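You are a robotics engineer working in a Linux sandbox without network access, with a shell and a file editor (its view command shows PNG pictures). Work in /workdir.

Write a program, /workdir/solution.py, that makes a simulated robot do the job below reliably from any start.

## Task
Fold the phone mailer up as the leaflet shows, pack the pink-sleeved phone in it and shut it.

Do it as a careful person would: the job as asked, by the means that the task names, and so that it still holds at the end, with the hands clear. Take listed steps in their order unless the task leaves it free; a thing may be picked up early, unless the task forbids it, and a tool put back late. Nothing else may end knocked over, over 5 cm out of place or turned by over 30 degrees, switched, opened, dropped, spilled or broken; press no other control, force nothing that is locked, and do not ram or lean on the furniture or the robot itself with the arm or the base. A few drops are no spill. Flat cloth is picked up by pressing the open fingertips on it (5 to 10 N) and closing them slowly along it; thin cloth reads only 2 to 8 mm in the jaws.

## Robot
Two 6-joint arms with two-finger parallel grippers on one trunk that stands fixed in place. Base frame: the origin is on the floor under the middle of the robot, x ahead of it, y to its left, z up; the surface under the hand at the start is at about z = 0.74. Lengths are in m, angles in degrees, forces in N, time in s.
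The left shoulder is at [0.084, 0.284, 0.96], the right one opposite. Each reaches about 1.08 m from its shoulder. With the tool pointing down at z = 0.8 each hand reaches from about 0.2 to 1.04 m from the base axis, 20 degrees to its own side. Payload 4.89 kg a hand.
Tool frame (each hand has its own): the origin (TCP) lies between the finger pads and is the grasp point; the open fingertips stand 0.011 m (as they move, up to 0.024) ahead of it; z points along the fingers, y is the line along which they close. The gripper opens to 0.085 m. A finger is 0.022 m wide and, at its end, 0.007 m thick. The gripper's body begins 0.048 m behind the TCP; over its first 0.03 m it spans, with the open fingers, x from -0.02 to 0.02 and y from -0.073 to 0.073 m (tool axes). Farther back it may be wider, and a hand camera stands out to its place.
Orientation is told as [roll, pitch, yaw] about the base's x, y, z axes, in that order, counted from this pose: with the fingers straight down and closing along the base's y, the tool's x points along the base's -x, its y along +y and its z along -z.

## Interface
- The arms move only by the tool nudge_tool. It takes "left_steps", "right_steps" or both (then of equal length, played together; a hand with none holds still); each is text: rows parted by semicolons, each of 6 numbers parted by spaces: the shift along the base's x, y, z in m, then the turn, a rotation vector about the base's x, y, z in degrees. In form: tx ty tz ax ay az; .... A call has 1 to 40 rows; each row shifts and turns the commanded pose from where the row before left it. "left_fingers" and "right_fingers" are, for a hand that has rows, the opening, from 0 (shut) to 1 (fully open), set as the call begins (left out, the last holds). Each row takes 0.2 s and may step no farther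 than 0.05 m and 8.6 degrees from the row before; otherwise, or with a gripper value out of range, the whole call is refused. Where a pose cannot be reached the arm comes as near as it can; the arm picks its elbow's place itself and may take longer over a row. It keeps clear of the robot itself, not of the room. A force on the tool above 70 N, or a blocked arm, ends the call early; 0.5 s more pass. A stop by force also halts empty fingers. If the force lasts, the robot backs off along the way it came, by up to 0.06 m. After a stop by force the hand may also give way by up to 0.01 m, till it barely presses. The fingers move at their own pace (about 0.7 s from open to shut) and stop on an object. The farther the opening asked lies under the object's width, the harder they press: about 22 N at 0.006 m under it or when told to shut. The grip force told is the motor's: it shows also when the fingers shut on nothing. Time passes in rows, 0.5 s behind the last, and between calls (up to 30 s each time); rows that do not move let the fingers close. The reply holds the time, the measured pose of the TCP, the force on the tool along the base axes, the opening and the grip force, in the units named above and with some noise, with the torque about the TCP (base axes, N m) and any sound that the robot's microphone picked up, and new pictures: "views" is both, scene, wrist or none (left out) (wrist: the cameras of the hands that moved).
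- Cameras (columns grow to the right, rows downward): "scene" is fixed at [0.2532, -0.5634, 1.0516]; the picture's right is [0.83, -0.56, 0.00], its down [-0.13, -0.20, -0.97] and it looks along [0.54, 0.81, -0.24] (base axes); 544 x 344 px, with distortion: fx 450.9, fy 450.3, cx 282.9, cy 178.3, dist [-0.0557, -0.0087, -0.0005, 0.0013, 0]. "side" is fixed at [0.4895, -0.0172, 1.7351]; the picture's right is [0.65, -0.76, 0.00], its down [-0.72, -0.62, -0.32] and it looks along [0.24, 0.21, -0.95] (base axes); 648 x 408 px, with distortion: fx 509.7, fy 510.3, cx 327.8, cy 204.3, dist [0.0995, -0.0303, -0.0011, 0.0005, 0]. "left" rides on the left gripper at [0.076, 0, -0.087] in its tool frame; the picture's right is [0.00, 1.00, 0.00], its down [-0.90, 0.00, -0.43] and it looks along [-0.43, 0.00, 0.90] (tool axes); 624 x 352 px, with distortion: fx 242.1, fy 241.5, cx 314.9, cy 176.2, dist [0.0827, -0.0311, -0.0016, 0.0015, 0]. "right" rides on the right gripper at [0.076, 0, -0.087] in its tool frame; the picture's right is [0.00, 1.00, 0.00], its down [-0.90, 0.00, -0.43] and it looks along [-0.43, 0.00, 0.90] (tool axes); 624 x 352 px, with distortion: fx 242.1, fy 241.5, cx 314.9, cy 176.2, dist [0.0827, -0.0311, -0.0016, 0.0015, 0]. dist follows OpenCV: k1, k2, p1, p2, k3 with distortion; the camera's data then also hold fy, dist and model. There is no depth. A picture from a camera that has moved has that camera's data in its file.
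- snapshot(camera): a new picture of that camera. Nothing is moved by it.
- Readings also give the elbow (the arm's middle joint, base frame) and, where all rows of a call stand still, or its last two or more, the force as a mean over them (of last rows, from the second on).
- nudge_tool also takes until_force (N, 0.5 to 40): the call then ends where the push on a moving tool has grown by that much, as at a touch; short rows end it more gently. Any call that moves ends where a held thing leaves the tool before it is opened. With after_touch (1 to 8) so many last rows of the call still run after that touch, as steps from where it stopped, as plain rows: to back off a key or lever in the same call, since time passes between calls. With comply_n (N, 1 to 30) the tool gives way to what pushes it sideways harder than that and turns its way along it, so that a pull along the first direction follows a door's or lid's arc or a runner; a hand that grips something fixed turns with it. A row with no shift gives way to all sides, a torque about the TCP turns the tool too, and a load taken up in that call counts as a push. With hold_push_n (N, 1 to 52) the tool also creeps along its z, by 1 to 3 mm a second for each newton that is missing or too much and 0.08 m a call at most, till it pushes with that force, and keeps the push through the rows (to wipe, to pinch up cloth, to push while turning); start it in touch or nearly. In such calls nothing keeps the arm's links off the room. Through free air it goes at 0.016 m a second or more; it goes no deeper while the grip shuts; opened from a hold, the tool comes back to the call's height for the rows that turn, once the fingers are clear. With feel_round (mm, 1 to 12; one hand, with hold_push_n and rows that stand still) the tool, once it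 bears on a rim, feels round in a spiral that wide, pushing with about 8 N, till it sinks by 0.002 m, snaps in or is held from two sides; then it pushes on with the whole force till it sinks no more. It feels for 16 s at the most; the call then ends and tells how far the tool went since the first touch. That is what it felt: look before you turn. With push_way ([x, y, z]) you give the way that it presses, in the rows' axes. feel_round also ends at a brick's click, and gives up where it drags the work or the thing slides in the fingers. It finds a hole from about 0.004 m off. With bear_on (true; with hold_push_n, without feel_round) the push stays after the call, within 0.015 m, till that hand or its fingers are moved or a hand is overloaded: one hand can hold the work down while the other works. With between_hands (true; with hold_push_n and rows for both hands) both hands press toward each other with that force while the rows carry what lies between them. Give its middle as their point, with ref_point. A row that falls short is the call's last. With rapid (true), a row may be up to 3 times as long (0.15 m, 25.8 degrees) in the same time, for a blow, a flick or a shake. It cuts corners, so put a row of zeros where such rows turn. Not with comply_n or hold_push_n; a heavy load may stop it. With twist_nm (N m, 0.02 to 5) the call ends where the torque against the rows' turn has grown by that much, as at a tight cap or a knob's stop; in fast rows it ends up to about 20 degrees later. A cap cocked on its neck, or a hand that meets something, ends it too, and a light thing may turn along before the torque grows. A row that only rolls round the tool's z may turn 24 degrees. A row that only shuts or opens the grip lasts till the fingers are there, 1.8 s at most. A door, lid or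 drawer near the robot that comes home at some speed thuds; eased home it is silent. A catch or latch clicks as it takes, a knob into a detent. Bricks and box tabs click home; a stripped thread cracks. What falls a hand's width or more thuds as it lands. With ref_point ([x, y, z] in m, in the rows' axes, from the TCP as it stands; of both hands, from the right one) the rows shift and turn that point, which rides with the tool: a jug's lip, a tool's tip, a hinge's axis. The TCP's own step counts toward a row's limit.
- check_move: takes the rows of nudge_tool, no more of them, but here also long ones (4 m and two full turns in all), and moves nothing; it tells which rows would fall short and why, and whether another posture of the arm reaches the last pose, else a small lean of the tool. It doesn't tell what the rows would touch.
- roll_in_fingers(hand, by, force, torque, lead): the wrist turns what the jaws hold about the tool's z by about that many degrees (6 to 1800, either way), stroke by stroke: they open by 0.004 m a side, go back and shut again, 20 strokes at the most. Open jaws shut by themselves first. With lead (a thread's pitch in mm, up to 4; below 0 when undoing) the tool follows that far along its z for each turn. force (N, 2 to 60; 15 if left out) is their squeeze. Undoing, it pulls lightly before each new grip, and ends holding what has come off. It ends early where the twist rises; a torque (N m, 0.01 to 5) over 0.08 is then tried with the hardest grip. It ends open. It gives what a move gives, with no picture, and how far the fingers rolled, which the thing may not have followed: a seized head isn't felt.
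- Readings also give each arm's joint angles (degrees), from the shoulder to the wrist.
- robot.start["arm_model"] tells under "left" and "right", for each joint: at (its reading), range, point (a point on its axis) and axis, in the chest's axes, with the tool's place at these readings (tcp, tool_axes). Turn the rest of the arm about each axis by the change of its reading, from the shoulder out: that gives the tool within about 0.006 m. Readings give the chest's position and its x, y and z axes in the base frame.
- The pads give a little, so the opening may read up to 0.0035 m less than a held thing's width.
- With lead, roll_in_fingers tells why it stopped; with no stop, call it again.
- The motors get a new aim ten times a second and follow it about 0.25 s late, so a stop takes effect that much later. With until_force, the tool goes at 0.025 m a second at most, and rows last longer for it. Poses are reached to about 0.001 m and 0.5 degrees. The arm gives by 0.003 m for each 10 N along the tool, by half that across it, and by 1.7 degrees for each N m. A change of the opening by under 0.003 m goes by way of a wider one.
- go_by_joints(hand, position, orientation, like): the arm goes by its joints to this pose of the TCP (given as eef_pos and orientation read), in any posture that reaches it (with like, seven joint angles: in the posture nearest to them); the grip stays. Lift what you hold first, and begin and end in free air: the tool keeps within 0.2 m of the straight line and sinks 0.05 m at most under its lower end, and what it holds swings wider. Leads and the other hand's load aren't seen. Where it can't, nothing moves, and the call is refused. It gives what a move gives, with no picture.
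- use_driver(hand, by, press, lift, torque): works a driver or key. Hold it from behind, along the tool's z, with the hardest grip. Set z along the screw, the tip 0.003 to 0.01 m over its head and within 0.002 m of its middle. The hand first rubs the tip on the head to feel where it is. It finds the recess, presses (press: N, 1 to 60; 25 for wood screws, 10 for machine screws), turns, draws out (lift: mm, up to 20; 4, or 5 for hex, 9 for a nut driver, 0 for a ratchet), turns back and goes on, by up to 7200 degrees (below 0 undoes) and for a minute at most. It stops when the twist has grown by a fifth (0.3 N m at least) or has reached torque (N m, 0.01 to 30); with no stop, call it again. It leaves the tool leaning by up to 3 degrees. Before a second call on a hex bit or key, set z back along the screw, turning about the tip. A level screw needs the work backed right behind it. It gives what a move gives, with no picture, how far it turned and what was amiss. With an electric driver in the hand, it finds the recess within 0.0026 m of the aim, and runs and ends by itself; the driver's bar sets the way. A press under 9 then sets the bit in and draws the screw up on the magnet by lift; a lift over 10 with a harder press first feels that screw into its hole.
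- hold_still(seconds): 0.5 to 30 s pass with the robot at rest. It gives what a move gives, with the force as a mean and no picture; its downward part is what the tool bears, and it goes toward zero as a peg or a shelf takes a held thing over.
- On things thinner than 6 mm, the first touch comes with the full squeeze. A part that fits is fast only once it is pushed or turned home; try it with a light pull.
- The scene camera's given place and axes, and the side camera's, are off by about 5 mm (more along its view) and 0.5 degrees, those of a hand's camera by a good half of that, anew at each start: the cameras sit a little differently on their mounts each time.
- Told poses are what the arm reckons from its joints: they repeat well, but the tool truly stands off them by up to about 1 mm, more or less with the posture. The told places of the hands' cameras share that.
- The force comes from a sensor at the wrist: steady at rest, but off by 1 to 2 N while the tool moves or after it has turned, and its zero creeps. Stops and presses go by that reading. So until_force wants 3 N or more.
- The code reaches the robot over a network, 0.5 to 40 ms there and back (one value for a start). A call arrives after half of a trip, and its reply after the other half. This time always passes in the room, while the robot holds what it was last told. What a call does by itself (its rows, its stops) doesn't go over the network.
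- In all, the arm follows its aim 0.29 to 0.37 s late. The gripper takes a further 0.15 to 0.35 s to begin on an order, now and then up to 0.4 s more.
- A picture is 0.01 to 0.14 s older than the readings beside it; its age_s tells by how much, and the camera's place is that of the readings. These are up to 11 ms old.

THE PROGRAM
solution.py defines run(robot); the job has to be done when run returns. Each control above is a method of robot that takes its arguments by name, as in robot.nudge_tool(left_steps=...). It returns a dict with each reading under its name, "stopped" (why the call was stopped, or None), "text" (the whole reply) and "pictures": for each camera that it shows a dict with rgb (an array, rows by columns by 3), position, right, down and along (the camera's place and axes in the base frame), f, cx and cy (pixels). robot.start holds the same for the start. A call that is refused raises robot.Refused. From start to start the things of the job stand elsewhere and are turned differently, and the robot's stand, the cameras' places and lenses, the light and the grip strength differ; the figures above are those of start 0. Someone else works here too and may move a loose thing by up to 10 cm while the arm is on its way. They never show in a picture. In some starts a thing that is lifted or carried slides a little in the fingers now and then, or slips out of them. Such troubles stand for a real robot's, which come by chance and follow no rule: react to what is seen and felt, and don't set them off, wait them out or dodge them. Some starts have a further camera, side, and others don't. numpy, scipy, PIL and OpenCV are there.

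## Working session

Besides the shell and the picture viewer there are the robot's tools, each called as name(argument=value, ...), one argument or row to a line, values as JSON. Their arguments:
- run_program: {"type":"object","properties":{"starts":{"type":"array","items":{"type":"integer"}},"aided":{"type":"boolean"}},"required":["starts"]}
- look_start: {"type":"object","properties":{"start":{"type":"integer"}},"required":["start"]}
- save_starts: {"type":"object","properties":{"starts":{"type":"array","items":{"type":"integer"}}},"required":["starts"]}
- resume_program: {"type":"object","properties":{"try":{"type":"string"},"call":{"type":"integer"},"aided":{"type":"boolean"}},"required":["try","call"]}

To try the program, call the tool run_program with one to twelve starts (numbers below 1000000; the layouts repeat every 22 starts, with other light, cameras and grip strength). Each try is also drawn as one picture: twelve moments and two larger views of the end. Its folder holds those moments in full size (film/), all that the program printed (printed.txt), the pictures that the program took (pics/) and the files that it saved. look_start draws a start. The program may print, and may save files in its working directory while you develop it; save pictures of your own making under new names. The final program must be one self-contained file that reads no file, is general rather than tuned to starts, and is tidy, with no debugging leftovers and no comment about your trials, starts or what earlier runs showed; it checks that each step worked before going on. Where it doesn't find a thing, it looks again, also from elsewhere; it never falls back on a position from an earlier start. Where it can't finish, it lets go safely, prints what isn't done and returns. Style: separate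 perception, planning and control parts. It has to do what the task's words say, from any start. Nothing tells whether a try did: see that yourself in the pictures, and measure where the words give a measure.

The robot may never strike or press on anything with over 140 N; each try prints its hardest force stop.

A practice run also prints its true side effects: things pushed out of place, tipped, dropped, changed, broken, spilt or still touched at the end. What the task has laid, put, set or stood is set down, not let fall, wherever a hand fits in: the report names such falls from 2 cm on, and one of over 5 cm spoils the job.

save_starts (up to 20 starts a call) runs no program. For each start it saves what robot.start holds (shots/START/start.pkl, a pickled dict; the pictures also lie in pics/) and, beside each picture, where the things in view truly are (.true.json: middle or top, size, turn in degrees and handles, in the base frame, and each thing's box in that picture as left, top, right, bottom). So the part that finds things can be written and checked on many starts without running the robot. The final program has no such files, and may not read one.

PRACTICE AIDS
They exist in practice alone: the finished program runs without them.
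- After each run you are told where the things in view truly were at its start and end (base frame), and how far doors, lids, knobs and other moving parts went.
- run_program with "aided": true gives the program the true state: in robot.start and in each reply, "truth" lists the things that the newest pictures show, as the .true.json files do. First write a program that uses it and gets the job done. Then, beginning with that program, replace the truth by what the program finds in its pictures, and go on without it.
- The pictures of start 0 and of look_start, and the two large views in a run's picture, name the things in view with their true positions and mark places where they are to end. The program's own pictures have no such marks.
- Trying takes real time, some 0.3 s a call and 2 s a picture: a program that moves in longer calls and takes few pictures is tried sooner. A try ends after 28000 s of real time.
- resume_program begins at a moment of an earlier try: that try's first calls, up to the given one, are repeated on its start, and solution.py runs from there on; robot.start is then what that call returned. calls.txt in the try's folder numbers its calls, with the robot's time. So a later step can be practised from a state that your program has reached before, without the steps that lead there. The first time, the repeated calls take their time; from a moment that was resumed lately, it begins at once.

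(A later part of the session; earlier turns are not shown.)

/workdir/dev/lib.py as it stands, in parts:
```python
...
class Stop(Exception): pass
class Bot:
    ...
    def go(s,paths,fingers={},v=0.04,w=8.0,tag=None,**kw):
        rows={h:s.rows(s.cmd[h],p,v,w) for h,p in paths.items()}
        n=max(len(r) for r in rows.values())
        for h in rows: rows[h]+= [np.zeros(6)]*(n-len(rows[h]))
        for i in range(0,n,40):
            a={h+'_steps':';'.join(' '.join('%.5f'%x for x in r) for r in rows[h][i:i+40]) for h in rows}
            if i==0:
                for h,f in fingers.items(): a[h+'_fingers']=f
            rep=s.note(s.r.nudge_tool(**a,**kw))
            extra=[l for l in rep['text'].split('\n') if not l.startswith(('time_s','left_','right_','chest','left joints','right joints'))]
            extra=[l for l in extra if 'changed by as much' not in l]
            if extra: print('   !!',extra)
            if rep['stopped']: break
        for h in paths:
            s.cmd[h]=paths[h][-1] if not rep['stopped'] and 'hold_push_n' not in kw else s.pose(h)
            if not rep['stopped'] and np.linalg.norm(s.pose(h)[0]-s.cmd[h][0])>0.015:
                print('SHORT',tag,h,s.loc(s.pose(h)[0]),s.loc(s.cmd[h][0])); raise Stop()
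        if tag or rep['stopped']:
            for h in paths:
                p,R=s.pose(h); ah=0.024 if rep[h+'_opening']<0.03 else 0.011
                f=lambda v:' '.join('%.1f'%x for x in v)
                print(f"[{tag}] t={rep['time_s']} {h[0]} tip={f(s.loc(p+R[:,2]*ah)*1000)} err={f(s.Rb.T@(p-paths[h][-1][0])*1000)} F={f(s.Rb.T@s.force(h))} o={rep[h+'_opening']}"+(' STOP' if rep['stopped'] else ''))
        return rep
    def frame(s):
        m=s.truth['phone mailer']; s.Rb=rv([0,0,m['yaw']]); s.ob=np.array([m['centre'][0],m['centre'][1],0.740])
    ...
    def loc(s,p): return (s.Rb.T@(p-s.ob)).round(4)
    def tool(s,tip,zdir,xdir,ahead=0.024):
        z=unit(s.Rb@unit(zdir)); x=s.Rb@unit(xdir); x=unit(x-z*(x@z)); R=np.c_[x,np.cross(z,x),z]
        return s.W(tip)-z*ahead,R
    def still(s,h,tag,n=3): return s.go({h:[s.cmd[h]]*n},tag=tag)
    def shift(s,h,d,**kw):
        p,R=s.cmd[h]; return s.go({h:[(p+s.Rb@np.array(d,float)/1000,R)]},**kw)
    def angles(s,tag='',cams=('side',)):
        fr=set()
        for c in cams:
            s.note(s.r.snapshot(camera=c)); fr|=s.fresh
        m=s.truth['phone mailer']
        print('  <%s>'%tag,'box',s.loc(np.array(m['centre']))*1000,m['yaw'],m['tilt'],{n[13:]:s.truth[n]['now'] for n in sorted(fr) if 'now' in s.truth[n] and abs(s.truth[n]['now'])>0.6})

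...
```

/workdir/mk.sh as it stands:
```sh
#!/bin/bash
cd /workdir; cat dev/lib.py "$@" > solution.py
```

run_program(
  starts=[9],
  aided=true,
)

```text
start 9: the program ran to its end; ended at 72 s after 50 calls; force stops 0; side effects: post mailer is still touched; picture: runs/006_start9/film.png
truly, at the start (base frame, m): phone mailer middle [0.719, 0.025, 0.741], turned -92.0 degrees; pink-sleeved phone middle [0.719, 0.349, 0.75], turned 103.0 degrees; phone mailer inside top [0.723, 0.025, 0.743], turned -92.0 degrees; phone mailer right front ear middle [0.63, -0.097, 0.741], turned to -0.0 degrees (shut 90.0, open 0.0); phone mailer front wall middle [0.634, 0.029, 0.741], turned to 0.0 degrees (shut 90.0, open 0.0); phone mailer right outer wall middle [0.714, -0.105, 0.741], turned to -0.0 degrees (shut 90.0, open 0.0); phone mailer right wall top middle [0.712, -0.134, 0.741], turned to 0.0 degrees (shut 90.0, open 0.0); phone mailer right inner wall middle [0.711, -0.164, 0.741], turned to 0.0 degrees (shut 90.0, open 0.0); phone mailer right back ear middle [0.798, -0.104, 0.741], turned to 0.0 degrees (shut 90.0, open 0.0); phone mailer left front ear middle [0.64, 0.155, 0.741], turned to -0.0 degrees (shut 90.0, open 0.0); phone mailer left inner wall middle [0.727, 0.214, 0.741], turned to 0.0 degrees (shut 90.0, open 0.0); phone mailer back wall middle [0.805, 0.022, 0.741], turned to -0.0 degrees (shut 90.0, open 0.0); phone mailer left wall top middle [0.726, 0.185, 0.741], turned to 0.0 degrees (shut 90.0, open 0.0); phone mailer left outer wall middle [0.725, 0.155, 0.741], turned to -0.0 degrees (shut 90.0, open 0.0); phone mailer right lid wing middle [0.885, -0.093, 0.741], turned to 0.0 degrees (shut 90.0, open 0.0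); phone mailer left back ear middle [0.809, 0.147, 0.741], turned to 0.0 degrees (shut 90.0, open 0.0)
truly, at the end (base frame, m): phone mailer middle [0.721, 0.025, 0.741], turned -92.0 degrees; pink-sleeved phone middle [0.719, 0.349, 0.75], turned 103.0 degrees; phone mailer inside top [0.725, 0.025, 0.743], turned -92.0 degrees; phone mailer back wall middle [0.807, 0.022, 0.742], turned to 0.0 degrees (shut 90.0, open 0.0); phone mailer front wall middle [0.636, 0.029, 0.741], turned to 0.0 degrees (shut 90.0, open 0.0); phone mailer right front ear middle [0.632, -0.097, 0.742], turned to 0.0 degrees (shut 90.0, open 0.0); phone mailer right outer wall middle [0.716, -0.105, 0.742], turned to 0.0 degrees (shut 90.0, open 0.0); phone mailer right back ear middle [0.8, -0.104, 0.742], turned to 0.0 degrees (shut 90.0, open 0.0); phone mailer left outer wall middle [0.727, 0.155, 0.741], turned to 0.0 degrees (shut 90.0, open 0.0); phone mailer lid middle [0.89, 0.018, 0.742], turned to -0.0 degrees (shut 90.0, open 0.0); phone mailer left back ear middle [0.811, 0.147, 0.742], turned to 0.0 degrees (shut 90.0, open 0.0); phone mailer right wall top middle [0.715, -0.135, 0.742], turned to -0.0 degrees (shut 90.0, open 0.0); phone mailer left wall top middle [0.728, 0.185, 0.742], turned to -0.0 degrees (shut 90.0, open 0.0); phone mailer left front ear middle [0.642, 0.154, 0.742], turned to 0.0 degrees (shut 90.0, open 0.0); phone mailer right lid wing middle [0.888, -0.093, 0.742], turned to -0.0 degrees (shut 90.0, open 0.0); phone mailer right inner wall middle [0.713, -0.164, 0.742], turned to -0.0 degrees (shut 90.0, open 0.0)
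truly, parts that move: phone mailer right front ear turns from 90 (shut) to 0 (open) degrees: -0 at the start, -0 to -0 on the way, 0 at the end; phone mailer front wall turns from 90 (shut) to 0 (open) degrees: 0 at the start, 0 to 7.3 on the way, 0 at the end; phone mailer right outer wall turns from 90 (shut) to 0 (open) degrees: -0 at the start, -0 to 0.1 on the way, 0 at the end; phone mailer right wall top turns from 90 (shut) to 0 (open) degrees: 0 at the start, 0 to 0 on the way, -0 at the end; phone mailer right inner wall turns from 90 (shut) to 0 (open) degrees: 0 at the start, 0 to 0 on the way, -0 at the end; phone mailer right back ear turns from 90 (shut) to 0 (open) degrees: 0 at the start, 0 to 0 on the way, 0 at the end; phone mailer left front ear turns from 90 (shut) to 0 (open) degrees: -0 at the start, -0 to -0 on the way, 0 at the end; phone mailer left inner wall turns from 90 (shut) to 0 (open) degrees: 0 at the start, 0 to 0 on the way, 0 at the end
[pre] t=3.9 l tip=20.3 25.3 20.4 err=0.2 0.4 0.3 F=-1.7 1.1 4.0 o=0.0
[pre] t=3.9 r tip=29.6 -131.2 10.3 err=-0.3 -0.2 0.3 F=-0.1 -0.4 -0.1 o=0.0
[touch] t=5.7 l tip=20.2 25.6 8.9 err=0.2 0.7 18.8 F=-0.4 -0.1 1.0 o=0.0 STOP
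[press] t=6.5 l tip=20.3 25.6 8.4 err=-0.1 -0.1 9.5 F=-0.8 -5.8 20.2 o=0.0
[hover] t=7.4 r tip=29.4 -129.5 1.1 err=-0.6 -0.5 0.1 F=0.1 -0.2 0.7 o=0.0
[edge] t=8.8 r tip=30.1 -122.7 1.7 err=0.1 -1.6 0.7 F=0.5 -2.8 0.5 o=0.0
[edge] t=10.1 r tip=30.1 -122.7 1.7 err=0.1 -1.6 0.7 F=0.3 -2.9 0.7 o=0.0
[edge] t=12.1 r tip=30.1 -122.4 1.8 err=0.2 -2.3 0.8 F=0.3 -4.7 0.6 o=0.0
[edge] t=14.2 r tip=30.1 -121.9 1.7 err=0.2 -2.8 0.7 F=-0.0 -5.3 0.7 o=0.0
[edge] t=16.3 r tip=29.8 -121.3 1.6 err=-0.2 -3.1 0.6 F=1.5 -7.2 1.3 o=0.0
  <pushed> box [-0.1  2.   1. ] -92.0 0 {}
[up] t=18.3 r tip=30.2 -121.0 3.8 err=0.2 -2.9 -0.2 F=-0.6 -6.1 -1.0 o=0.0
[up] t=20.4 r tip=30.1 -120.7 6.2 err=0.1 -3.0 -0.8 F=1.8 -5.5 -1.9 o=0.0
  <up> box [-0.1  2.   1. ] -92.0 0 {'front wall': 4.9}
[up] t=22.5 r tip=30.3 -120.1 8.2 err=0.3 -2.9 -1.8 F=0.8 -6.6 -2.2 o=0.0
[up] t=24.7 r tip=29.8 -116.7 13.8 err=-0.1 -0.6 0.8 F=0.2 -0.4 -0.1 o=0.0
  <up> box [-0.1  2.   1. ] -92.0 0 {}
[up] t=26.8 r tip=29.7 -115.6 16.9 err=-0.2 -0.6 0.9 F=0.2 0.0 -0.1 o=0.0
[up] t=28.9 r tip=29.3 -114.3 19.6 err=-0.6 -0.7 0.6 F=0.4 -0.4 -0.2 o=0.0
  <up> box [-0.1  2.   1. ] -92.0 0 {}
[y-95] t=31.3 r tip=29.5 -106.2 30.5 err=-0.4 -0.2 0.5 F=0.5 -0.5 -0.2 o=0.0
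[y-80] t=33.8 r tip=29.7 -91.8 31.3 err=-0.2 -0.8 1.3 F=0.1 -0.5 -0.1 o=0.0
[y-60] t=36.5 r tip=29.6 -71.9 31.0 err=-0.3 -0.9 1.0 F=0.5 -0.5 0.1 o=0.0
  <90> box [-0.1  2.   1. ] -92.0 0 {}
  <rest> box [-0.1  2.   1. ] -92.0 0 {}
[y-48] t=42.4 r tip=30.2 -59.8 39.0 err=0.3 -0.8 1.0 F=0.1 -0.6 0.0 o=0.0
  <over> box [-0.1  2.   1. ] -92.0 0 {}
  <rest> box [-0.1  2.   1. ] -92.0 0 {}
[y-36] t=49.1 r tip=30.4 -48.9 33.1 err=0.5 -1.9 1.1 F=0.0 -0.8 0.0 o=0.0
  <over> box [-0.1  2.   1. ] -92.0 0 {}
  <rest> box [-0.1  2.   1. ] -92.0 0 {}
  <later> box [-0.1  2.   1. ] -92.0 0 {}
```

```bash
cd /workdir; cat > dev/e2.py <<'E'
def main(b):
    D=[0,0,-1]
    L=lambda z:b.tool([20,25,z],[0.6,0,-1],[-1,0,0])
    F=lambda y,z:b.tool([30,y-11,z],D,[0,-1,0])
    b.go({'left':[L(150),L(20)],'right':[F(-120,150),F(-120,10)]},{'left':0,'right':0},tag='pre')
    b.go({'left':[L(-10)]},v=0.003,until_force=4,tag='touch')
    b.shift('left',[0,0,-14],tag='press')
    b.go({'right':[F(-118,-0.3)]},tag='hover')
    b.go({'right':[F(-103,-0.3)]},v=0.003,tag='edge')
    def arc(a,r):
        a=np.radians(a); return F(-59-r*np.cos(a),0+r*np.sin(a))
    b.go({'right':[arc(a,44) for a in range(10,60,10)]},v=0.01,tag='arc50')
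    b.angles('up',('right',))
    b.go({'right':[arc(60,44),arc(70,42),F(-60,36)]},v=0.005,tag='90'); 
    b.angles('90',('right',))
    b.go({'right':[F(-125,35)]},v=0.01); b.angles('rest',('right',))
    for y,z in [(-48,38),(-36,32)]:
        b.go({'right':[F(-70,30),F(y,z)]},v=0.008); b.still('right','y%d'%y); b.angles('over',('right',))
        b.go({'right':[F(-70,35),F(-125,35)]},v=0.01); b.angles('rest',('right',))
    b.r.hold_still(seconds=20); b.angles('later',('right','scene'))
E
./mk.sh dev/e2.py
```

```text
(no output)
```

run_program(
  starts=[9],
  aided=true,
)

```text
start 9: the program ran to its end; ended at 13 s after 8 calls; force stops 0; side effects: post mailer is still touched; post mailer front is still touched; picture: runs/007_start9/film.png
truly, at the start (base frame, m): phone mailer middle [0.719, 0.025, 0.741], turned -92.0 degrees; pink-sleeved phone middle [0.719, 0.349, 0.75], turned 103.0 degrees; phone mailer inside top [0.723, 0.025, 0.743], turned -92.0 degrees; phone mailer right front ear middle [0.63, -0.097, 0.741], turned to -0.0 degrees (shut 90.0, open 0.0); phone mailer front wall middle [0.634, 0.029, 0.741], turned to 0.0 degrees (shut 90.0, open 0.0); phone mailer right outer wall middle [0.714, -0.105, 0.741], turned to -0.0 degrees (shut 90.0, open 0.0); phone mailer right wall top middle [0.712, -0.134, 0.741], turned to 0.0 degrees (shut 90.0, open 0.0); phone mailer right inner wall middle [0.711, -0.164, 0.741], turned to 0.0 degrees (shut 90.0, open 0.0); phone mailer right back ear middle [0.798, -0.104, 0.741], turned to 0.0 degrees (shut 90.0, open 0.0); phone mailer left front ear middle [0.64, 0.155, 0.741], turned to -0.0 degrees (shut 90.0, open 0.0); phone mailer left inner wall middle [0.727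, 0.214, 0.741], turned to 0.0 degrees (shut 90.0, open 0.0); phone mailer back wall middle [0.805, 0.022, 0.741], turned to -0.0 degrees (shut 90.0, open 0.0); phone mailer left wall top middle [0.726, 0.185, 0.741], turned to 0.0 degrees (shut 90.0, open 0.0); phone mailer left outer wall middle [0.725, 0.155, 0.741], turned to -0.0 degrees (shut 90.0, open 0.0); phone mailer right lid wing middle [0.885, -0.093, 0.741], turned to 0.0 degrees (shut 90.0, open 0.0); phone mailer left back ear middle [0.809, 0.147, 0.741], turned to 0.0 degrees (shut 90.0, open 0.0)
truly, at the end (base frame, m): phone mailer middle [0.724, 0.025, 0.741], turned -92.0 degrees; pink-sleeved phone middle [0.719, 0.349, 0.75], turned 103.0 degrees; phone mailer inside top [0.728, 0.025, 0.743], turned -92.0 degrees; phone mailer front wall middle [0.662, 0.027, 0.768], turned to 83.8 degrees (shut 90.0, open 0.0); phone mailer back wall middle [0.81, 0.022, 0.742], turned to 0.1 degrees (shut 90.0, open 0.0); phone mailer right front ear middle [0.659, -0.099, 0.767], turned to 0.0 degrees (shut 90.0, open 0.0); phone mailer right outer wall middle [0.72, -0.105, 0.742], turned to 0.2 degrees (shut 90.0, open 0.0); phone mailer right back ear middle [0.804, -0.103, 0.742], turned to 0.2 degrees (shut 90.0, open 0.0); phone mailer left outer wall middle [0.728, 0.155, 0.742], turned to 0.6 degrees (shut 90.0, open 0.0); phone mailer lid middle [0.894, 0.02, 0.742], turned to -0.1 degrees (shut 90.0, open 0.0); phone mailer left back ear middle [0.813, 0.148, 0.742], turned to 0.0 degrees (shut 90.0, open 0.0); phone mailer right wall top middle [0.719, -0.135, 0.742], turned to -0.0 degrees (shut 90.0, open 0.0); phone mailer left front ear middle [0.667, 0.153, 0.767], turned to 0.2 degrees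 (shut 90.0, open 0.0); phone mailer left wall top middle [0.729, 0.185, 0.742], turned to -0.0 degrees (shut 90.0, open 0.0); phone mailer right lid wing middle [0.892, -0.092, 0.742], turned to 0.0 degrees (shut 90.0, open 0.0); phone mailer right inner wall middle [0.718, -0.164, 0.742], turned to -0.0 degrees (shut 90.0, open 0.0)
truly, parts that move: phone mailer right front ear turns from 90 (shut) to 0 (open) degrees: -0 at the start, -0 to -0 on the way, 0 at the end; phone mailer front wall turns from 90 (shut) to 0 (open) degrees: 0 at the start, 0 to 83.8 on the way, 83.8 at the end; phone mailer right outer wall turns from 90 (shut) to 0 (open) degrees: -0 at the start, -0 to 0.2 on the way, 0.2 at the end; phone mailer right wall top turns from 90 (shut) to 0 (open) degrees: 0 at the start, 0 to 0 on the way, -0 at the end; phone mailer right inner wall turns from 90 (shut) to 0 (open) degrees: 0 at the start, 0 to 0 on the way, -0 at the end; phone mailer right back ear turns from 90 (shut) to 0 (open) degrees: 0 at the start, 0 to 0.2 on the way, 0.2 at the end; phone mailer left front ear turns from 90 (shut) to 0 (open) degrees: -0 at the start, -0 to 0.2 on the way, 0.2 at the end; phone mailer left inner wall turns from 90 (shut) to 0 (open) degrees: 0 at the start, 0 to 0 on the way, 0 at the end
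[pre] t=3.9 l tip=20.3 25.3 20.4 err=0.2 0.4 0.3 F=-1.7 1.1 4.0 o=0.0
[pre] t=3.9 r tip=29.6 -131.2 10.3 err=-0.3 -0.2 0.3 F=-0.1 -0.4 -0.1 o=0.0
[touch] t=5.7 l tip=20.2 25.6 8.9 err=0.2 0.7 18.8 F=-0.4 -0.1 1.0 o=0.0 STOP
[press] t=6.5 l tip=20.2 25.6 8.2 err=-0.2 -0.1 13.2 F=-1.2 -8.3 28.8 o=0.0
[hover] t=7.4 r tip=29.8 -129.7 0.2 err=-0.2 -0.7 0.5 F=0.1 -0.2 0.7 o=0.0
[edge] t=9.0 r tip=30.1 -119.7 0.3 err=0.1 -5.4 0.6 F=1.4 -12.4 1.3 o=0.0
[arc50] t=10.7 r tip=30.4 -104.7 35.6 err=0.4 -6.1 1.9 F=3.0 -16.9 6.4 o=0.0
  <up> box [-0.2  5.   1. ] -92.0 0 {'front wall': 41.2}
SHORT 90 right [ 0.0302 -0.0713  0.0772] [ 0.03  -0.071  0.06 ]
stopped early
```

```bash
cd /workdir; cat > dev/e2.py <<'E'
def main(b):
    D=[0,0,-1]
    L=lambda z:b.tool([20,35,z],[0.6,0,-1],[-1,0,0])
    F=lambda y,z:b.tool([30,y-11,z],D,[0,-1,0])
    b.go({'left':[L(150),L(20)],'right':[F(-120,150),F(-120,10)]},{'left':0,'right':0})
    b.go({'left':[L(-10)]},v=0.003,until_force=4)
    b.shift('left',[0,0,-14],tag='press')
    b.go({'right':[F(-118,-0.3)]})
    b.go({'right':[F(-103,-0.3)]},v=0.003,tag='edge')
    def arc(a,r):
        a=np.radians(a); return F(-59-r*np.cos(a),0+r*np.sin(a))
    b.go({'right':[arc(a,44+a*0.06) for a in range(10,70,10)]},v=0.01,tag='arc60')
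    b.angles('up',('right',))
    b.go({'right':[F(-125,40)]},v=0.01); b.angles('rest',('right',))
    def T(a,r=40,t=30):
        a=np.radians(a); u=np.array([0,-np.cos(a),np.sin(a)]); n=np.array([0,np.sin(a),np.cos(a)])
        t=np.radians(t); z=np.array([0,np.sin(t),-np.cos(t)]); x=np.array([0,-np.cos(t),-np.sin(t)])
        return b.tool(np.array([30,-59,1.5])+r*u-1.5*n+11*x,z,x)
    prev=25
    for a in [60,90,105,120,135,150]:
        t=lambda a:float(np.clip(100-a,0,45))
        b.go({'right':[T(k,42,t(k)) for k in range(prev,a+1,5)]},v=0.01); b.still('right','a%d'%a); b.angles('held',('right',))
        prev=max(25,a-50)
        b.go({'right':[T(k,42,t(k)) for k in range(a,prev-1,-5)]},v=0.01,tag='back'); b.angles('rest',('right',))
    b.r.hold_still(seconds=20); b.angles('later',('right','scene'))
E
./mk.sh dev/e2.py
```

```text
(no output)
```

run_program(
  starts=[9],
  aided=true,
)

```text
start 9: the program ran to its end; ended at 78 s after 42 calls; force stops 0; side effects: post mailer is still touched; post mailer front is still touched; picture: runs/008_start9/film.png
truly, at the start (base frame, m): phone mailer middle [0.719, 0.025, 0.741], turned -92.0 degrees; pink-sleeved phone middle [0.719, 0.349, 0.75], turned 103.0 degrees; phone mailer inside top [0.723, 0.025, 0.743], turned -92.0 degrees; phone mailer right front ear middle [0.63, -0.097, 0.741], turned to -0.0 degrees (shut 90.0, open 0.0); phone mailer front wall middle [0.634, 0.029, 0.741], turned to 0.0 degrees (shut 90.0, open 0.0); phone mailer right outer wall middle [0.714, -0.105, 0.741], turned to -0.0 degrees (shut 90.0, open 0.0); phone mailer right wall top middle [0.712, -0.134, 0.741], turned to 0.0 degrees (shut 90.0, open 0.0); phone mailer right inner wall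 middle [0.711, -0.164, 0.741], turned to 0.0 degrees (shut 90.0, open 0.0); phone mailer right back ear middle [0.798, -0.104, 0.741], turned to 0.0 degrees (shut 90.0, open 0.0); phone mailer left front ear middle [0.64, 0.155, 0.741], turned to -0.0 degrees (shut 90.0, open 0.0); phone mailer left inner wall middle [0.727, 0.214, 0.741], turned to 0.0 degrees (shut 90.0, open 0.0); phone mailer back wall middle [0.805, 0.022, 0.741], turned to -0.0 degrees (shut 90.0, open 0.0); phone mailer left wall top middle [0.726, 0.185, 0.741], turned to 0.0 degrees (shut 90.0, open 0.0); phone mailer left outer wall middle [0.725, 0.155, 0.741], turned to -0.0 degrees (shut 90.0, open 0.0); phone mailer right lid wing middle [0.885, -0.093, 0.741], turned to 0.0 degrees (shut 90.0, open 0.0); phone mailer left back ear middle [0.809, 0.147, 0.741], turned to 0.0 degrees (shut 90.0, open 0.0)
truly, at the end (base frame, m): phone mailer middle [0.724, 0.025, 0.741], turned -92.0 degrees; pink-sleeved phone middle [0.719, 0.349, 0.75], turned 103.0 degrees; phone mailer inside top [0.728, 0.025, 0.743], turned -92.0 degrees; phone mailer front wall middle [0.667, 0.027, 0.768], turned to 94.2 degrees (shut 90.0, open 0.0); phone mailer back wall middle [0.81, 0.022, 0.742], turned to 0.1 degrees (shut 90.0, open 0.0); phone mailer right front ear middle [0.661, -0.098, 0.767], turned to -2.3 degrees (shut 90.0, open 0.0); phone mailer right outer wall middle [0.719, -0.105, 0.742], turned to 0.1 degrees (shut 90.0, open 0.0); phone mailer right back ear middle [0.804, -0.104, 0.742], turned to 0.3 degrees (shut 90.0, open 0.0); phone mailer lid middle [0.894, 0.019, 0.742], turned to -0.1 degrees (shut 90.0, open 0.0); phone mailer left outer wall middle [0.729, 0.155, 0.742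], turned to 0.1 degrees (shut 90.0, open 0.0); phone mailer left back ear middle [0.813, 0.148, 0.742], turned to 0.0 degrees (shut 90.0, open 0.0); phone mailer right wall top middle [0.718, -0.134, 0.742], turned to -0.0 degrees (shut 90.0, open 0.0); phone mailer left front ear middle [0.671, 0.153, 0.767], turned to -2.3 degrees (shut 90.0, open 0.0); phone mailer left wall top middle [0.73, 0.185, 0.742], turned to -0.0 degrees (shut 90.0, open 0.0); phone mailer right lid wing middle [0.891, -0.092, 0.742], turned to -0.0 degrees (shut 90.0, open 0.0); phone mailer left lid wing middle [0.899, 0.13, 0.742], turned to -0.0 degrees (shut 90.0, open 0.0)
truly, parts that move: phone mailer right front ear turns from 90 (shut) to 0 (open) degrees: -0 at the start, -15.6 to -0 on the way, -2.3 at the end; phone mailer front wall turns from 90 (shut) to 0 (open) degrees: 0 at the start, 0 to 142 on the way, 94.2 at the end; phone mailer right outer wall turns from 90 (shut) to 0 (open) degrees: -0 at the start, -0 to 0.2 on the way, 0.1 at the end; phone mailer right wall top turns from 90 (shut) to 0 (open) degrees: 0 at the start, 0 to 0 on the way, -0 at the end; phone mailer right inner wall turns from 90 (shut) to 0 (open) degrees: 0 at the start, 0 to 0 on the way, -0 at the end; phone mailer right back ear turns from 90 (shut) to 0 (open) degrees: 0 at the start, 0 to 0.3 on the way, 0.3 at the end; phone mailer left front ear turns from 90 (shut) to 0 (open) degrees: -0 at the start, -15.6 to -0 on the way, -2.3 at the end; phone mailer left inner wall turns from 90 (shut) to 0 (open) degrees: 0 at the start, 0 to 0 on the way, 0 at the end
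[None] t=5.6 l tip=19.9 34.6 8.8 err=-0.1 -0.3 18.8 F=-0.7 0.1 0.5 o=0.0 STOP
[press] t=6.5 l tip=19.9 34.8 8.2 err=-0.2 0.1 13.3 F=-1.4 -8.8 27.6 o=0.0
[edge] t=9.8 r tip=29.9 -118.8 0.3 err=-0.1 -4.4 0.6 F=2.1 -15.3 5.0 o=0.0
[arc60] t=11.6 r tip=30.1 -97.3 43.2 err=0.1 -3.3 2.0 F=3.6 -11.9 7.2 o=0.0
  <up> box [-0.2  5.   1. ] -92.0 0 {'front wall': 53.6}
  <rest> box [-0.2  5.   1. ] -92.0 0 {'front wall': 22.7}
[a60] t=18.0 r tip=29.5 -94.0 36.1 err=-0.4 -4.5 5.9 F=2.5 -16.2 14.4 o=0.0
  <held> box [-0.2  5.   1. ] -92.0 0 {'front wall': 51.6}
[back] t=20.2 r tip=29.4 -110.0 12.9 err=-0.5 -4.6 2.7 F=2.5 -15.0 8.4 o=0.0
  <rest> box [-0.2  5.   1. ] -92.0 0 {'front wall': 20.5}
[a90] t=24.9 r tip=29.4 -70.4 51.6 err=-0.6 0.6 10.0 F=3.4 -7.5 21.4 o=0.0
  <held> box [-0.2  5.   1. ] -92.0 0 {'front wall': 82.2}
[back] t=27.7 r tip=29.3 -103.3 24.5 err=-0.7 -3.5 4.9 F=1.4 -13.7 12.4 o=0.0
  <rest> box [-0.2  5.   1. ] -92.0 0 {'front wall': 35.0}
[a105] t=32.4 r tip=29.5 -57.4 53.5 err=-0.4 2.8 11.0 F=2.6 -1.9 23.6 o=0.0
  <held> box [-0.2  5.   1. ] -92.0 0 {'front wall': 96.5}
[back] t=35.3 r tip=29.7 -95.3 33.4 err=-0.3 -3.4 6.0 F=3.1 -12.6 15.1 o=0.0
  <rest> box [-0.2  5.   1. ] -92.0 0 {'front wall': 47.7}
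[a120] t=40.0 r tip=29.6 -44.8 50.6 err=-0.2 5.0 12.0 F=3.6 4.1 23.9 o=0.0
  <held> box [-0.2  5.   1. ] -92.0 0 {'front wall': 110.8}
[back] t=42.8 r tip=29.5 -85.4 43.4 err=-0.5 -1.3 8.4 F=3.1 -9.3 17.4 o=0.0
  <rest> box [-0.2  5.   1. ] -92.0 0 {'front wall': 63.3}
[a135] t=47.5 r tip=28.9 -40.5 33.6 err=-1.0 0.9 1.3 F=-0.4 -2.2 4.4 o=0.0
  <held> box [-0.2  5.   1. ] -92.0 0 {'front wall': 129.1}
[back] t=50.3 r tip=29.8 -74.2 39.7 err=-0.1 0.6 -0.6 F=-0.2 -0.6 0.8 o=0.0
  <rest> box [-0.2  5.   1. ] -92.0 0 {'front wall': 78.4}
[a150] t=55.0 r tip=29.1 -34.2 26.9 err=-0.9 0.2 3.1 F=0.4 -6.7 8.4 o=0.0
  <held> box [-0.2  5.   1. ] -92.0 0 {'front wall': 142.0, 'left front ear': -15.6, 'right front ear': -15.6}
[back] t=57.9 r tip=29.3 -63.2 42.6 err=-0.7 1.1 -0.5 F=0.3 -0.5 -0.4 o=0.0
  <rest> box [-0.2  5.   1. ] -92.0 0 {'front wall': 94.3, 'left front ear': -2.3, 'right front ear': -2.3}
  <later> box [-0.2  5.   1. ] -92.0 0 {'front wall': 94.2, 'left front ear': -2.3, 'right front ear': -2.3}
```

```bash
cd /workdir; ls runs dev; cat > dev/e2.py <<'E'
def main(b):
    D=[0,0,-1]
    L=lambda z:b.tool([20,40,z],[0.6,0,-1],[-1,0,0])
    F=lambda y,z:b.tool([30,y-11,z],D,[0,-1,0])
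    b.go({'left':[L(150),L(20)],'right':[F(-120,150),F(-120,10)]},{'left':0,'right':0})
    b.go({'left':[L(-10)]},v=0.003,until_force=4)
    b.shift('left',[0,0,-14],tag='press')
    b.go({'right':[F(-118,-0.3)]})
    b.go({'right':[F(-103,-0.3)]},v=0.003,tag='edge')
    def arc(a,r):
        a=np.radians(a); return F(-59-r*np.cos(a),0+r*np.sin(a))
    b.go({'right':[arc(a,44+a*0.06) for a in range(10,70,10)]},v=0.01,tag='arc60')
    b.angles('up',('right',))
    b.go({'right':[F(-135,40)]},v=0.01); b.angles('rest',('right',))
    b.frame()
    def T(a,r=42):
        t=np.radians(np.clip(100-a,0,50))
        a=np.radians(a); u=np.array([0,-np.cos(a),np.sin(a)]); n=np.array([0,np.sin(a),np.cos(a)])
        z=np.array([0,np.sin(t),-np.cos(t)]); x=np.array([0,-np.cos(t),-np.sin(t)])
        return b.tool(np.array([30,-59,1.5])+r*u-1.5*n+11*x,z,x)
    # come in low with an upright finger: its side meets the edge
    def V(a):
        a=np.radians(a); return F(-59-53*np.cos(a)-1.5*np.sin(a),max(2,53*np.sin(a)-12))
    b.go({'right':[F(-125,5),F(-108,5)]},v=0.01,tag='low')
    for a in [45,60,75,90,105,120,135,150]:
        path=[V(k) for k in range(25,min(a,90)+1,5)]+[T(k) for k in range(100,a+1,5)]
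        b.go({'right':path},v=0.01); b.still('right','a%d'%a); b.angles('held',('right',))
        b.go({'right':path[::-1]+[F(-120,5)]},v=0.01); b.angles('rest',('right',))
    b.r.hold_still(seconds=20); b.angles('later',('right','scene'))
E
./mk.sh dev/e2.py
```

```text
dev:
e1.py
e2.py
lib.py
rect.py

runs:
003_start9
004_start9
005_start9
006_start9
007_start9
008_start9
```

run_program(
  starts=[9],
  aided=true,
)

```text
start 9: the program ran to its end; ended at 108 s after 53 calls; force stops 1, the hardest at 70 N; side effects: post mailer is still touched; picture: runs/009_start9/film.png
truly, at the start (base frame, m): phone mailer middle [0.719, 0.025, 0.741], turned -92.0 degrees; pink-sleeved phone middle [0.719, 0.349, 0.75], turned 103.0 degrees; phone mailer inside top [0.723, 0.025, 0.743], turned -92.0 degrees; phone mailer right front ear middle [0.63, -0.097, 0.741], turned to -0.0 degrees (shut 90.0, open 0.0); phone mailer front wall middle [0.634, 0.029, 0.741], turned to 0.0 degrees (shut 90.0, open 0.0); phone mailer right outer wall middle [0.714, -0.105, 0.741], turned to -0.0 degrees (shut 90.0, open 0.0); phone mailer right wall top middle [0.712, -0.134, 0.741], turned to 0.0 degrees (shut 90.0, open 0.0); phone mailer right inner wall middle [0.711, -0.164, 0.741], turned to 0.0 degrees (shut 90.0, open 0.0); phone mailer right back ear middle [0.798, -0.104, 0.741], turned to 0.0 degrees (shut 90.0, open 0.0); phone mailer left front ear middle [0.64, 0.155, 0.741], turned to -0.0 degrees (shut 90.0, open 0.0); phone mailer left inner wall middle [0.727, 0.214, 0.741], turned to 0.0 degrees (shut 90.0, open 0.0); phone mailer back wall middle [0.805, 0.022, 0.741], turned to -0.0 degrees (shut 90.0, open 0.0); phone mailer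 left wall top middle [0.726, 0.185, 0.741], turned to 0.0 degrees (shut 90.0, open 0.0); phone mailer left outer wall middle [0.725, 0.155, 0.741], turned to -0.0 degrees (shut 90.0, open 0.0); phone mailer right lid wing middle [0.885, -0.093, 0.741], turned to 0.0 degrees (shut 90.0, open 0.0); phone mailer left back ear middle [0.809, 0.147, 0.741], turned to 0.0 degrees (shut 90.0, open 0.0)
truly, at the end (base frame, m): phone mailer middle [0.725, 0.025, 0.741], turned -92.0 degrees; pink-sleeved phone middle [0.719, 0.349, 0.75], turned 103.0 degrees; phone mailer inside top [0.729, 0.025, 0.743], turned -92.0 degrees; phone mailer back wall middle [0.811, 0.022, 0.742], turned to 0.0 degrees (shut 90.0, open 0.0); phone mailer front wall middle [0.64, 0.028, 0.742], turned to 0.8 degrees (shut 90.0, open 0.0); phone mailer right front ear middle [0.637, -0.098, 0.742], turned to 0.0 degrees (shut 90.0, open 0.0); phone mailer right back ear middle [0.805, -0.104, 0.742], turned to 0.3 degrees (shut 90.0, open 0.0); phone mailer right outer wall middle [0.721, -0.105, 0.742], turned to 0.2 degrees (shut 90.0, open 0.0); phone mailer lid middle [0.895, 0.019, 0.742], turned to -0.0 degrees (shut 90.0, open 0.0); phone mailer left back ear middle [0.814, 0.148, 0.742], turned to 0.2 degrees (shut 90.0, open 0.0); phone mailer left outer wall middle [0.73, 0.155, 0.742], turned to 0.3 degrees (shut 90.0, open 0.0); phone mailer right wall top middle [0.72, -0.135, 0.742], turned to -0.0 degrees (shut 90.0, open 0.0); phone mailer left front ear middle [0.646, 0.154, 0.742], turned to 0.0 degrees (shut 90.0, open 0.0); phone mailer right lid wing middle [0.893, -0.092, 0.742], turned to 0.0 degrees (shut 90.0, open 0.0); phone mailer left wall top middle [0.731,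 0.185, 0.742], turned to -0.0 degrees (shut 90.0, open 0.0); phone mailer left lid wing middle [0.9, 0.13, 0.742], turned to 0.0 degrees (shut 90.0, open 0.0)
truly, parts that move: phone mailer right front ear turns from 90 (shut) to 0 (open) degrees: -0 at the start, -0 to -0 on the way, 0 at the end; phone mailer front wall turns from 90 (shut) to 0 (open) degrees: 0 at the start, 0 to 0.9 on the way, 0.8 at the end; phone mailer right outer wall turns from 90 (shut) to 0 (open) degrees: -0 at the start, -0 to 0.3 on the way, 0.2 at the end; phone mailer right wall top turns from 90 (shut) to 0 (open) degrees: 0 at the start, 0 to 0 on the way, -0 at the end; phone mailer right inner wall turns from 90 (shut) to 0 (open) degrees: 0 at the start, 0 to 0 on the way, -0 at the end; phone mailer right back ear turns from 90 (shut) to 0 (open) degrees: 0 at the start, 0 to 0.3 on the way, 0.3 at the end; phone mailer left front ear turns from 90 (shut) to 0 (open) degrees: -0 at the start, -0 to -0 on the way, 0 at the end; phone mailer left inner wall turns from 90 (shut) to 0 (open) degrees: 0 at the start, 0 to 0 on the way, 0 at the end
.4 0.0 o=0.0
  <held> box [0. 0. 1.] -92.0 0 {'front wall': 0.9}
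   !! ['stops so far: 1, the hardest at 70 N']
  <rest> box [0. 0. 1.] -92.0 0 {'front wall': 0.9}
   !! ['stops so far: 1, the hardest at 70 N']
   !! ['stops so far: 1, the hardest at 70 N']
[a60] t=23.2 r tip=29.5 -98.5 33.5 err=-0.5 -0.7 -0.4 F=0.2 -0.5 0.0 o=0.0
  <held> box [0. 0. 1.] -92.0 0 {'front wall': 0.9}
   !! ['stops so far: 1, the hardest at 70 N']
  <rest> box [0. 0. 1.] -92.0 0 {'front wall': 0.9}
   !! ['stops so far: 1, the hardest at 70 N']
   !! ['stops so far: 1, the hardest at 70 N']
[a75] t=30.2 r tip=29.7 -86.2 38.9 err=-0.4 -1.1 -0.3 F=-0.4 -0.3 -0.3 o=0.0
  <held> box [0. 0. 1.] -92.0 0 {'front wall': 0.9}
   !! ['stops so far: 1, the hardest at 70 N']
  <rest> box [ 0. -1.  1.] -92.0 0 {'front wall': 0.9}
   !! ['stops so far: 1, the hardest at 70 N']
   !! ['stops so far: 1, the hardest at 70 N']
[a90] t=38.3 r tip=29.7 -72.6 40.4 err=-0.3 -1.1 -0.6 F=0.1 -0.5 0.0 o=0.0
  <held> box [ 0. -1.  1.] -92.0 0 {'front wall': 0.9}
   !! ['stops so far: 1, the hardest at 70 N']
  <rest> box [ 0. -1.  1.] -92.0 0 {'front wall': 0.8}
   !! ['stops so far: 1, the hardest at 70 N']
   !! ['stops so far: 1, the hardest at 70 N']
[a105] t=47.4 r tip=30.1 -61.9 41.8 err=-0.0 -1.3 -0.7 F=0.1 -0.7 0.1 o=0.0
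  <held> box [ 0. -1.  1.] -92.0 0 {'front wall': 0.8}
   !! ['stops so far: 1, the hardest at 70 N']
  <rest> box [ 0. -1.  1.] -92.0 0 {'front wall': 0.8}
   !! ['stops so far: 1, the hardest at 70 N']
   !! ['stops so far: 1, the hardest at 70 N']
[a120] t=57.6 r tip=29.4 -51.6 37.9 err=-0.7 -1.3 -0.7 F=-0.1 -0.5 0.4 o=0.0
  <held> box [ 0. -1.  1.] -92.0 0 {'front wall': 0.8}
   !! ['stops so far: 1, the hardest at 70 N']
  <rest> box [ 0. -1.  1.] -92.0 0 {'front wall': 0.8}
   !! ['stops so far: 1, the hardest at 70 N']
   !! ['stops so far: 1, the hardest at 70 N']
[a135] t=68.9 r tip=29.4 -42.4 31.8 err=-0.7 -1.0 -0.5 F=0.2 -0.6 0.2 o=0.0
  <held> box [ 0. -1.  1.] -92.0 0 {'front wall': 0.8}
   !! ['stops so far: 1, the hardest at 70 N']
  <rest> box [ 0. -1.  1.] -92.0 0 {'front wall': 0.8}
   !! ['stops so far: 1, the hardest at 70 N']
   !! ['stops so far: 1, the hardest at 70 N']
[a150] t=81.5 r tip=29.9 -35.5 23.7 err=-0.1 -1.2 -0.1 F=0.8 -0.8 1.7 o=0.0
  <held> box [ 0. -1.  1.] -92.0 0 {'front wall': 0.8}
   !! ['stops so far: 1, the hardest at 70 N']
  <rest> box [ 0. -1.  1.] -92.0 0 {'front wall': 0.8}
  <later> box [ 0. -1.  1.] -92.0 0 {'front wall': 0.8}
```

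```bash
cd /workdir; head -12 runs/009_start9/printed.txt | cut -c1-300
```

```text
[None] t=5.6 l tip=19.8 40.2 8.9 err=-0.2 0.2 18.9 F=-0.4 0.2 0.1 o=0.0 STOP
[press] t=6.4 l tip=19.8 40.3 8.2 err=-0.2 0.1 13.2 F=-0.9 -8.5 27.8 o=0.0
   !! ['stops so far: 1, the hardest at 70 N', 'stopped in row 5 (left hand): the force on the tool passed its limit at 70 N (the readings are from after the stop); the commanded pose is now the measured one']
[edge] t=9.1 r tip=30.4 -117.9 0.3 err=0.4 -3.7 0.6 F=0.0 -0.2 1.7 o=0.0 STOP
   !! ['stops so far: 1, the hardest at 70 N']
[arc60] t=10.9 r tip=29.1 -94.5 40.2 err=-1.0 -0.7 -1.0 F=-0.2 -0.4 0.0 o=0.0
  <up> box [-0.2  7.   1. ] -92.0 0 {'front wall': 0.9}
   !! ['stops so far: 1, the hardest at 70 N']
  <rest> box [-0.2  7.   1. ] -92.0 0 {'front wall': 0.9}
   !! ['stops so far: 1, the hardest at 70 N']
[low] t=14.6 r tip=29.9 -119.6 4.4 err=-0.2 -0.6 -0.6 F=0.3 -0.6 0.0 o=0.0
   !! ['stops so far: 1, the hardest at 70 N']
```

```bash
cd /workdir; python3 - <<'E'
s=open('dev/lib.py').read()
s=s.replace("if 'changed by as much' not in l]","if 'changed by as much' not in l and 'stops so far' not in l]")
s=s.replace("""            if rep['stopped']: break
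""","""            if rep['stopped'] and 'passed its limit' in rep['stopped']: raise Stop()
            if rep['stopped']: break
""")
s=s.replace("if tag or rep['stopped']:","if tag:")
open('dev/lib.py','w').write(s)
s=open('dev/e2.py').read()
s=s.replace("b.shift('left',[0,0,-14],tag='press')","b.shift('left',[0,-2,-9],tag='press')")
s=s.replace("F(-103,-0.3)","F(-106,-0.3)").replace("arc(a,44+a*0.06)","arc(a,47+a*0.04)")
s=s.replace("b.angles('up',('right',))","b.still('left','holder'); b.angles('up',('right',))\n    if b.truth['phone mailer front wall']['now']<20: return")
open('dev/e2.py','w').write(s)
E
./mk.sh dev/e2.py
```

```text
(no output)
```

run_program(
  starts=[9],
  aided=true,
)

```text
start 9: the program ran to its end; ended at 12 s after 8 calls; force stops 0; side effects: post mailer is still touched; picture: runs/010_start9/film.png
truly, at the start (base frame, m): phone mailer middle [0.719, 0.025, 0.741], turned -92.0 degrees; pink-sleeved phone middle [0.719, 0.349, 0.75], turned 103.0 degrees; phone mailer inside top [0.723, 0.025, 0.743], turned -92.0 degrees; phone mailer right front ear middle [0.63, -0.097, 0.741], turned to -0.0 degrees (shut 90.0, open 0.0); phone mailer front wall middle [0.634, 0.029, 0.741], turned to 0.0 degrees (shut 90.0, open 0.0); phone mailer right outer wall middle [0.714, -0.105, 0.741], turned to -0.0 degrees (shut 90.0, open 0.0); phone mailer right wall top middle [0.712, -0.134, 0.741], turned to 0.0 degrees (shut 90.0, open 0.0); phone mailer right inner wall middle [0.711, -0.164, 0.741], turned to 0.0 degrees (shut 90.0, open 0.0); phone mailer right back ear middle [0.798, -0.104, 0.741], turned to 0.0 degrees (shut 90.0, open 0.0); phone mailer left front ear middle [0.64, 0.155, 0.741], turned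 to -0.0 degrees (shut 90.0, open 0.0); phone mailer left inner wall middle [0.727, 0.214, 0.741], turned to 0.0 degrees (shut 90.0, open 0.0); phone mailer back wall middle [0.805, 0.022, 0.741], turned to -0.0 degrees (shut 90.0, open 0.0); phone mailer left wall top middle [0.726, 0.185, 0.741], turned to 0.0 degrees (shut 90.0, open 0.0); phone mailer left outer wall middle [0.725, 0.155, 0.741], turned to -0.0 degrees (shut 90.0, open 0.0); phone mailer right lid wing middle [0.885, -0.093, 0.741], turned to 0.0 degrees (shut 90.0, open 0.0); phone mailer left back ear middle [0.809, 0.147, 0.741], turned to 0.0 degrees (shut 90.0, open 0.0)
truly, at the end (base frame, m): phone mailer middle [0.723, 0.025, 0.741], turned -92.0 degrees; pink-sleeved phone middle [0.719, 0.349, 0.75], turned 103.0 degrees; phone mailer inside top [0.727, 0.025, 0.743], turned -92.0 degrees; phone mailer back wall middle [0.808, 0.023, 0.742], turned to 0.1 degrees (shut 90.0, open 0.0); phone mailer front wall middle [0.638, 0.028, 0.745], turned to 8.5 degrees (shut 90.0, open 0.0); phone mailer right front ear middle [0.635, -0.098, 0.745], turned to -0.0 degrees (shut 90.0, open 0.0); phone mailer right back ear middle [0.803, -0.103, 0.742], turned to 0.1 degrees (shut 90.0, open 0.0); phone mailer right outer wall middle [0.719, -0.105, 0.742], turned to 0.4 degrees (shut 90.0, open 0.0); phone mailer lid middle [0.892, 0.02, 0.742], turned to 0.0 degrees (shut 90.0, open 0.0); phone mailer left back ear middle [0.811, 0.148, 0.742], turned to 0.0 degrees (shut 90.0, open 0.0); phone mailer left outer wall middle [0.727, 0.155, 0.742], turned to 0.6 degrees (shut 90.0, open 0.0); phone mailer right wall top middle [0.718, -0.135, 0.742], turned to -0.0 degrees (shut 90.0, open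 0.0); phone mailer left front ear middle [0.643, 0.154, 0.745], turned to -0.0 degrees (shut 90.0, open 0.0); phone mailer right lid wing middle [0.89, -0.091, 0.742], turned to 0.0 degrees (shut 90.0, open 0.0); phone mailer left wall top middle [0.728, 0.185, 0.742], turned to -0.0 degrees (shut 90.0, open 0.0); phone mailer left lid wing middle [0.897, 0.131, 0.742], turned to -0.0 degrees (shut 90.0, open 0.0)
truly, parts that move: phone mailer right front ear turns from 90 (shut) to 0 (open) degrees: -0 at the start, -0 to -0 on the way, -0 at the end; phone mailer front wall turns from 90 (shut) to 0 (open) degrees: 0 at the start, 0 to 8.5 on the way, 8.5 at the end; phone mailer right outer wall turns from 90 (shut) to 0 (open) degrees: -0 at the start, -0 to 0.4 on the way, 0.4 at the end; phone mailer right wall top turns from 90 (shut) to 0 (open) degrees: 0 at the start, 0 to 0 on the way, -0 at the end; phone mailer right inner wall turns from 90 (shut) to 0 (open) degrees: 0 at the start, 0 to 0 on the way, 0 at the end; phone mailer right back ear turns from 90 (shut) to 0 (open) degrees: 0 at the start, 0 to 0.1 on the way, 0.1 at the end; phone mailer left front ear turns from 90 (shut) to 0 (open) degrees: -0 at the start, -0 to -0 on the way, -0 at the end; phone mailer left inner wall turns from 90 (shut) to 0 (open) degrees: 0 at the start, 0 to 0 on the way, 0 at the end
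[press] t=6.6 l tip=19.6 40.3 8.5 err=-0.1 1.8 8.5 F=-0.4 1.1 15.5 o=0.0
[edge] t=8.9 r tip=29.9 -121.4 0.3 err=-0.1 -4.1 0.6 F=1.5 -10.8 2.3 o=0.0
[arc60] t=10.7 r tip=29.3 -94.8 43.4 err=-0.6 -0.1 0.6 F=0.0 -0.5 -0.2 o=0.0
[holder] t=11.9 l tip=19.2 41.9 8.5 err=-0.5 3.3 8.5 F=-0.9 6.1 14.1 o=0.0
  <up> box [-0.1  4.   1. ] -92.0 0 {'front wall': 8.5}
```

```bash
cd /workdir; python3 - <<'E'
s=open('dev/e2.py').read()
s=s.replace("b.tool([20,40,z]","b.tool([5,5,z]").replace("[0,-2,-9]","[0,-4,-14]")
s=s.replace("""    b.go({'right':[F(-106,-0.3)]},v=0.003,tag='edge')
""","""    b.go({'right':[F(-108,-0.3)]},v=0.003,tag='edge')
    b.go({'right':[b.cmd['right']]*3},hold_push_n=8,push_way=list(b.Rb@np.array([0,1.,0])),tag='push')
    y0=b.loc(b.cmd['right'][0])[1]*1000+11; r0=-59-y0
""")
s=s.replace("b.go({'right':[arc(a,47+a*0.04) for a in range(10,70,10)]},v=0.01,tag='arc60')",
"b.go({'right':[(arc(a,53)[0]+b.Rb@np.array([0,53-r0,0])/1000,arc(a,53)[1]) for a in range(10,70,10)]},v=0.01,tag='arc60',hold_push_n=8,push_way=list(b.Rb@np.array([0,1.,0])))")
open('dev/e2.py','w').write(s)
E
./mk.sh dev/e2.py
```

```text
(no output)
```

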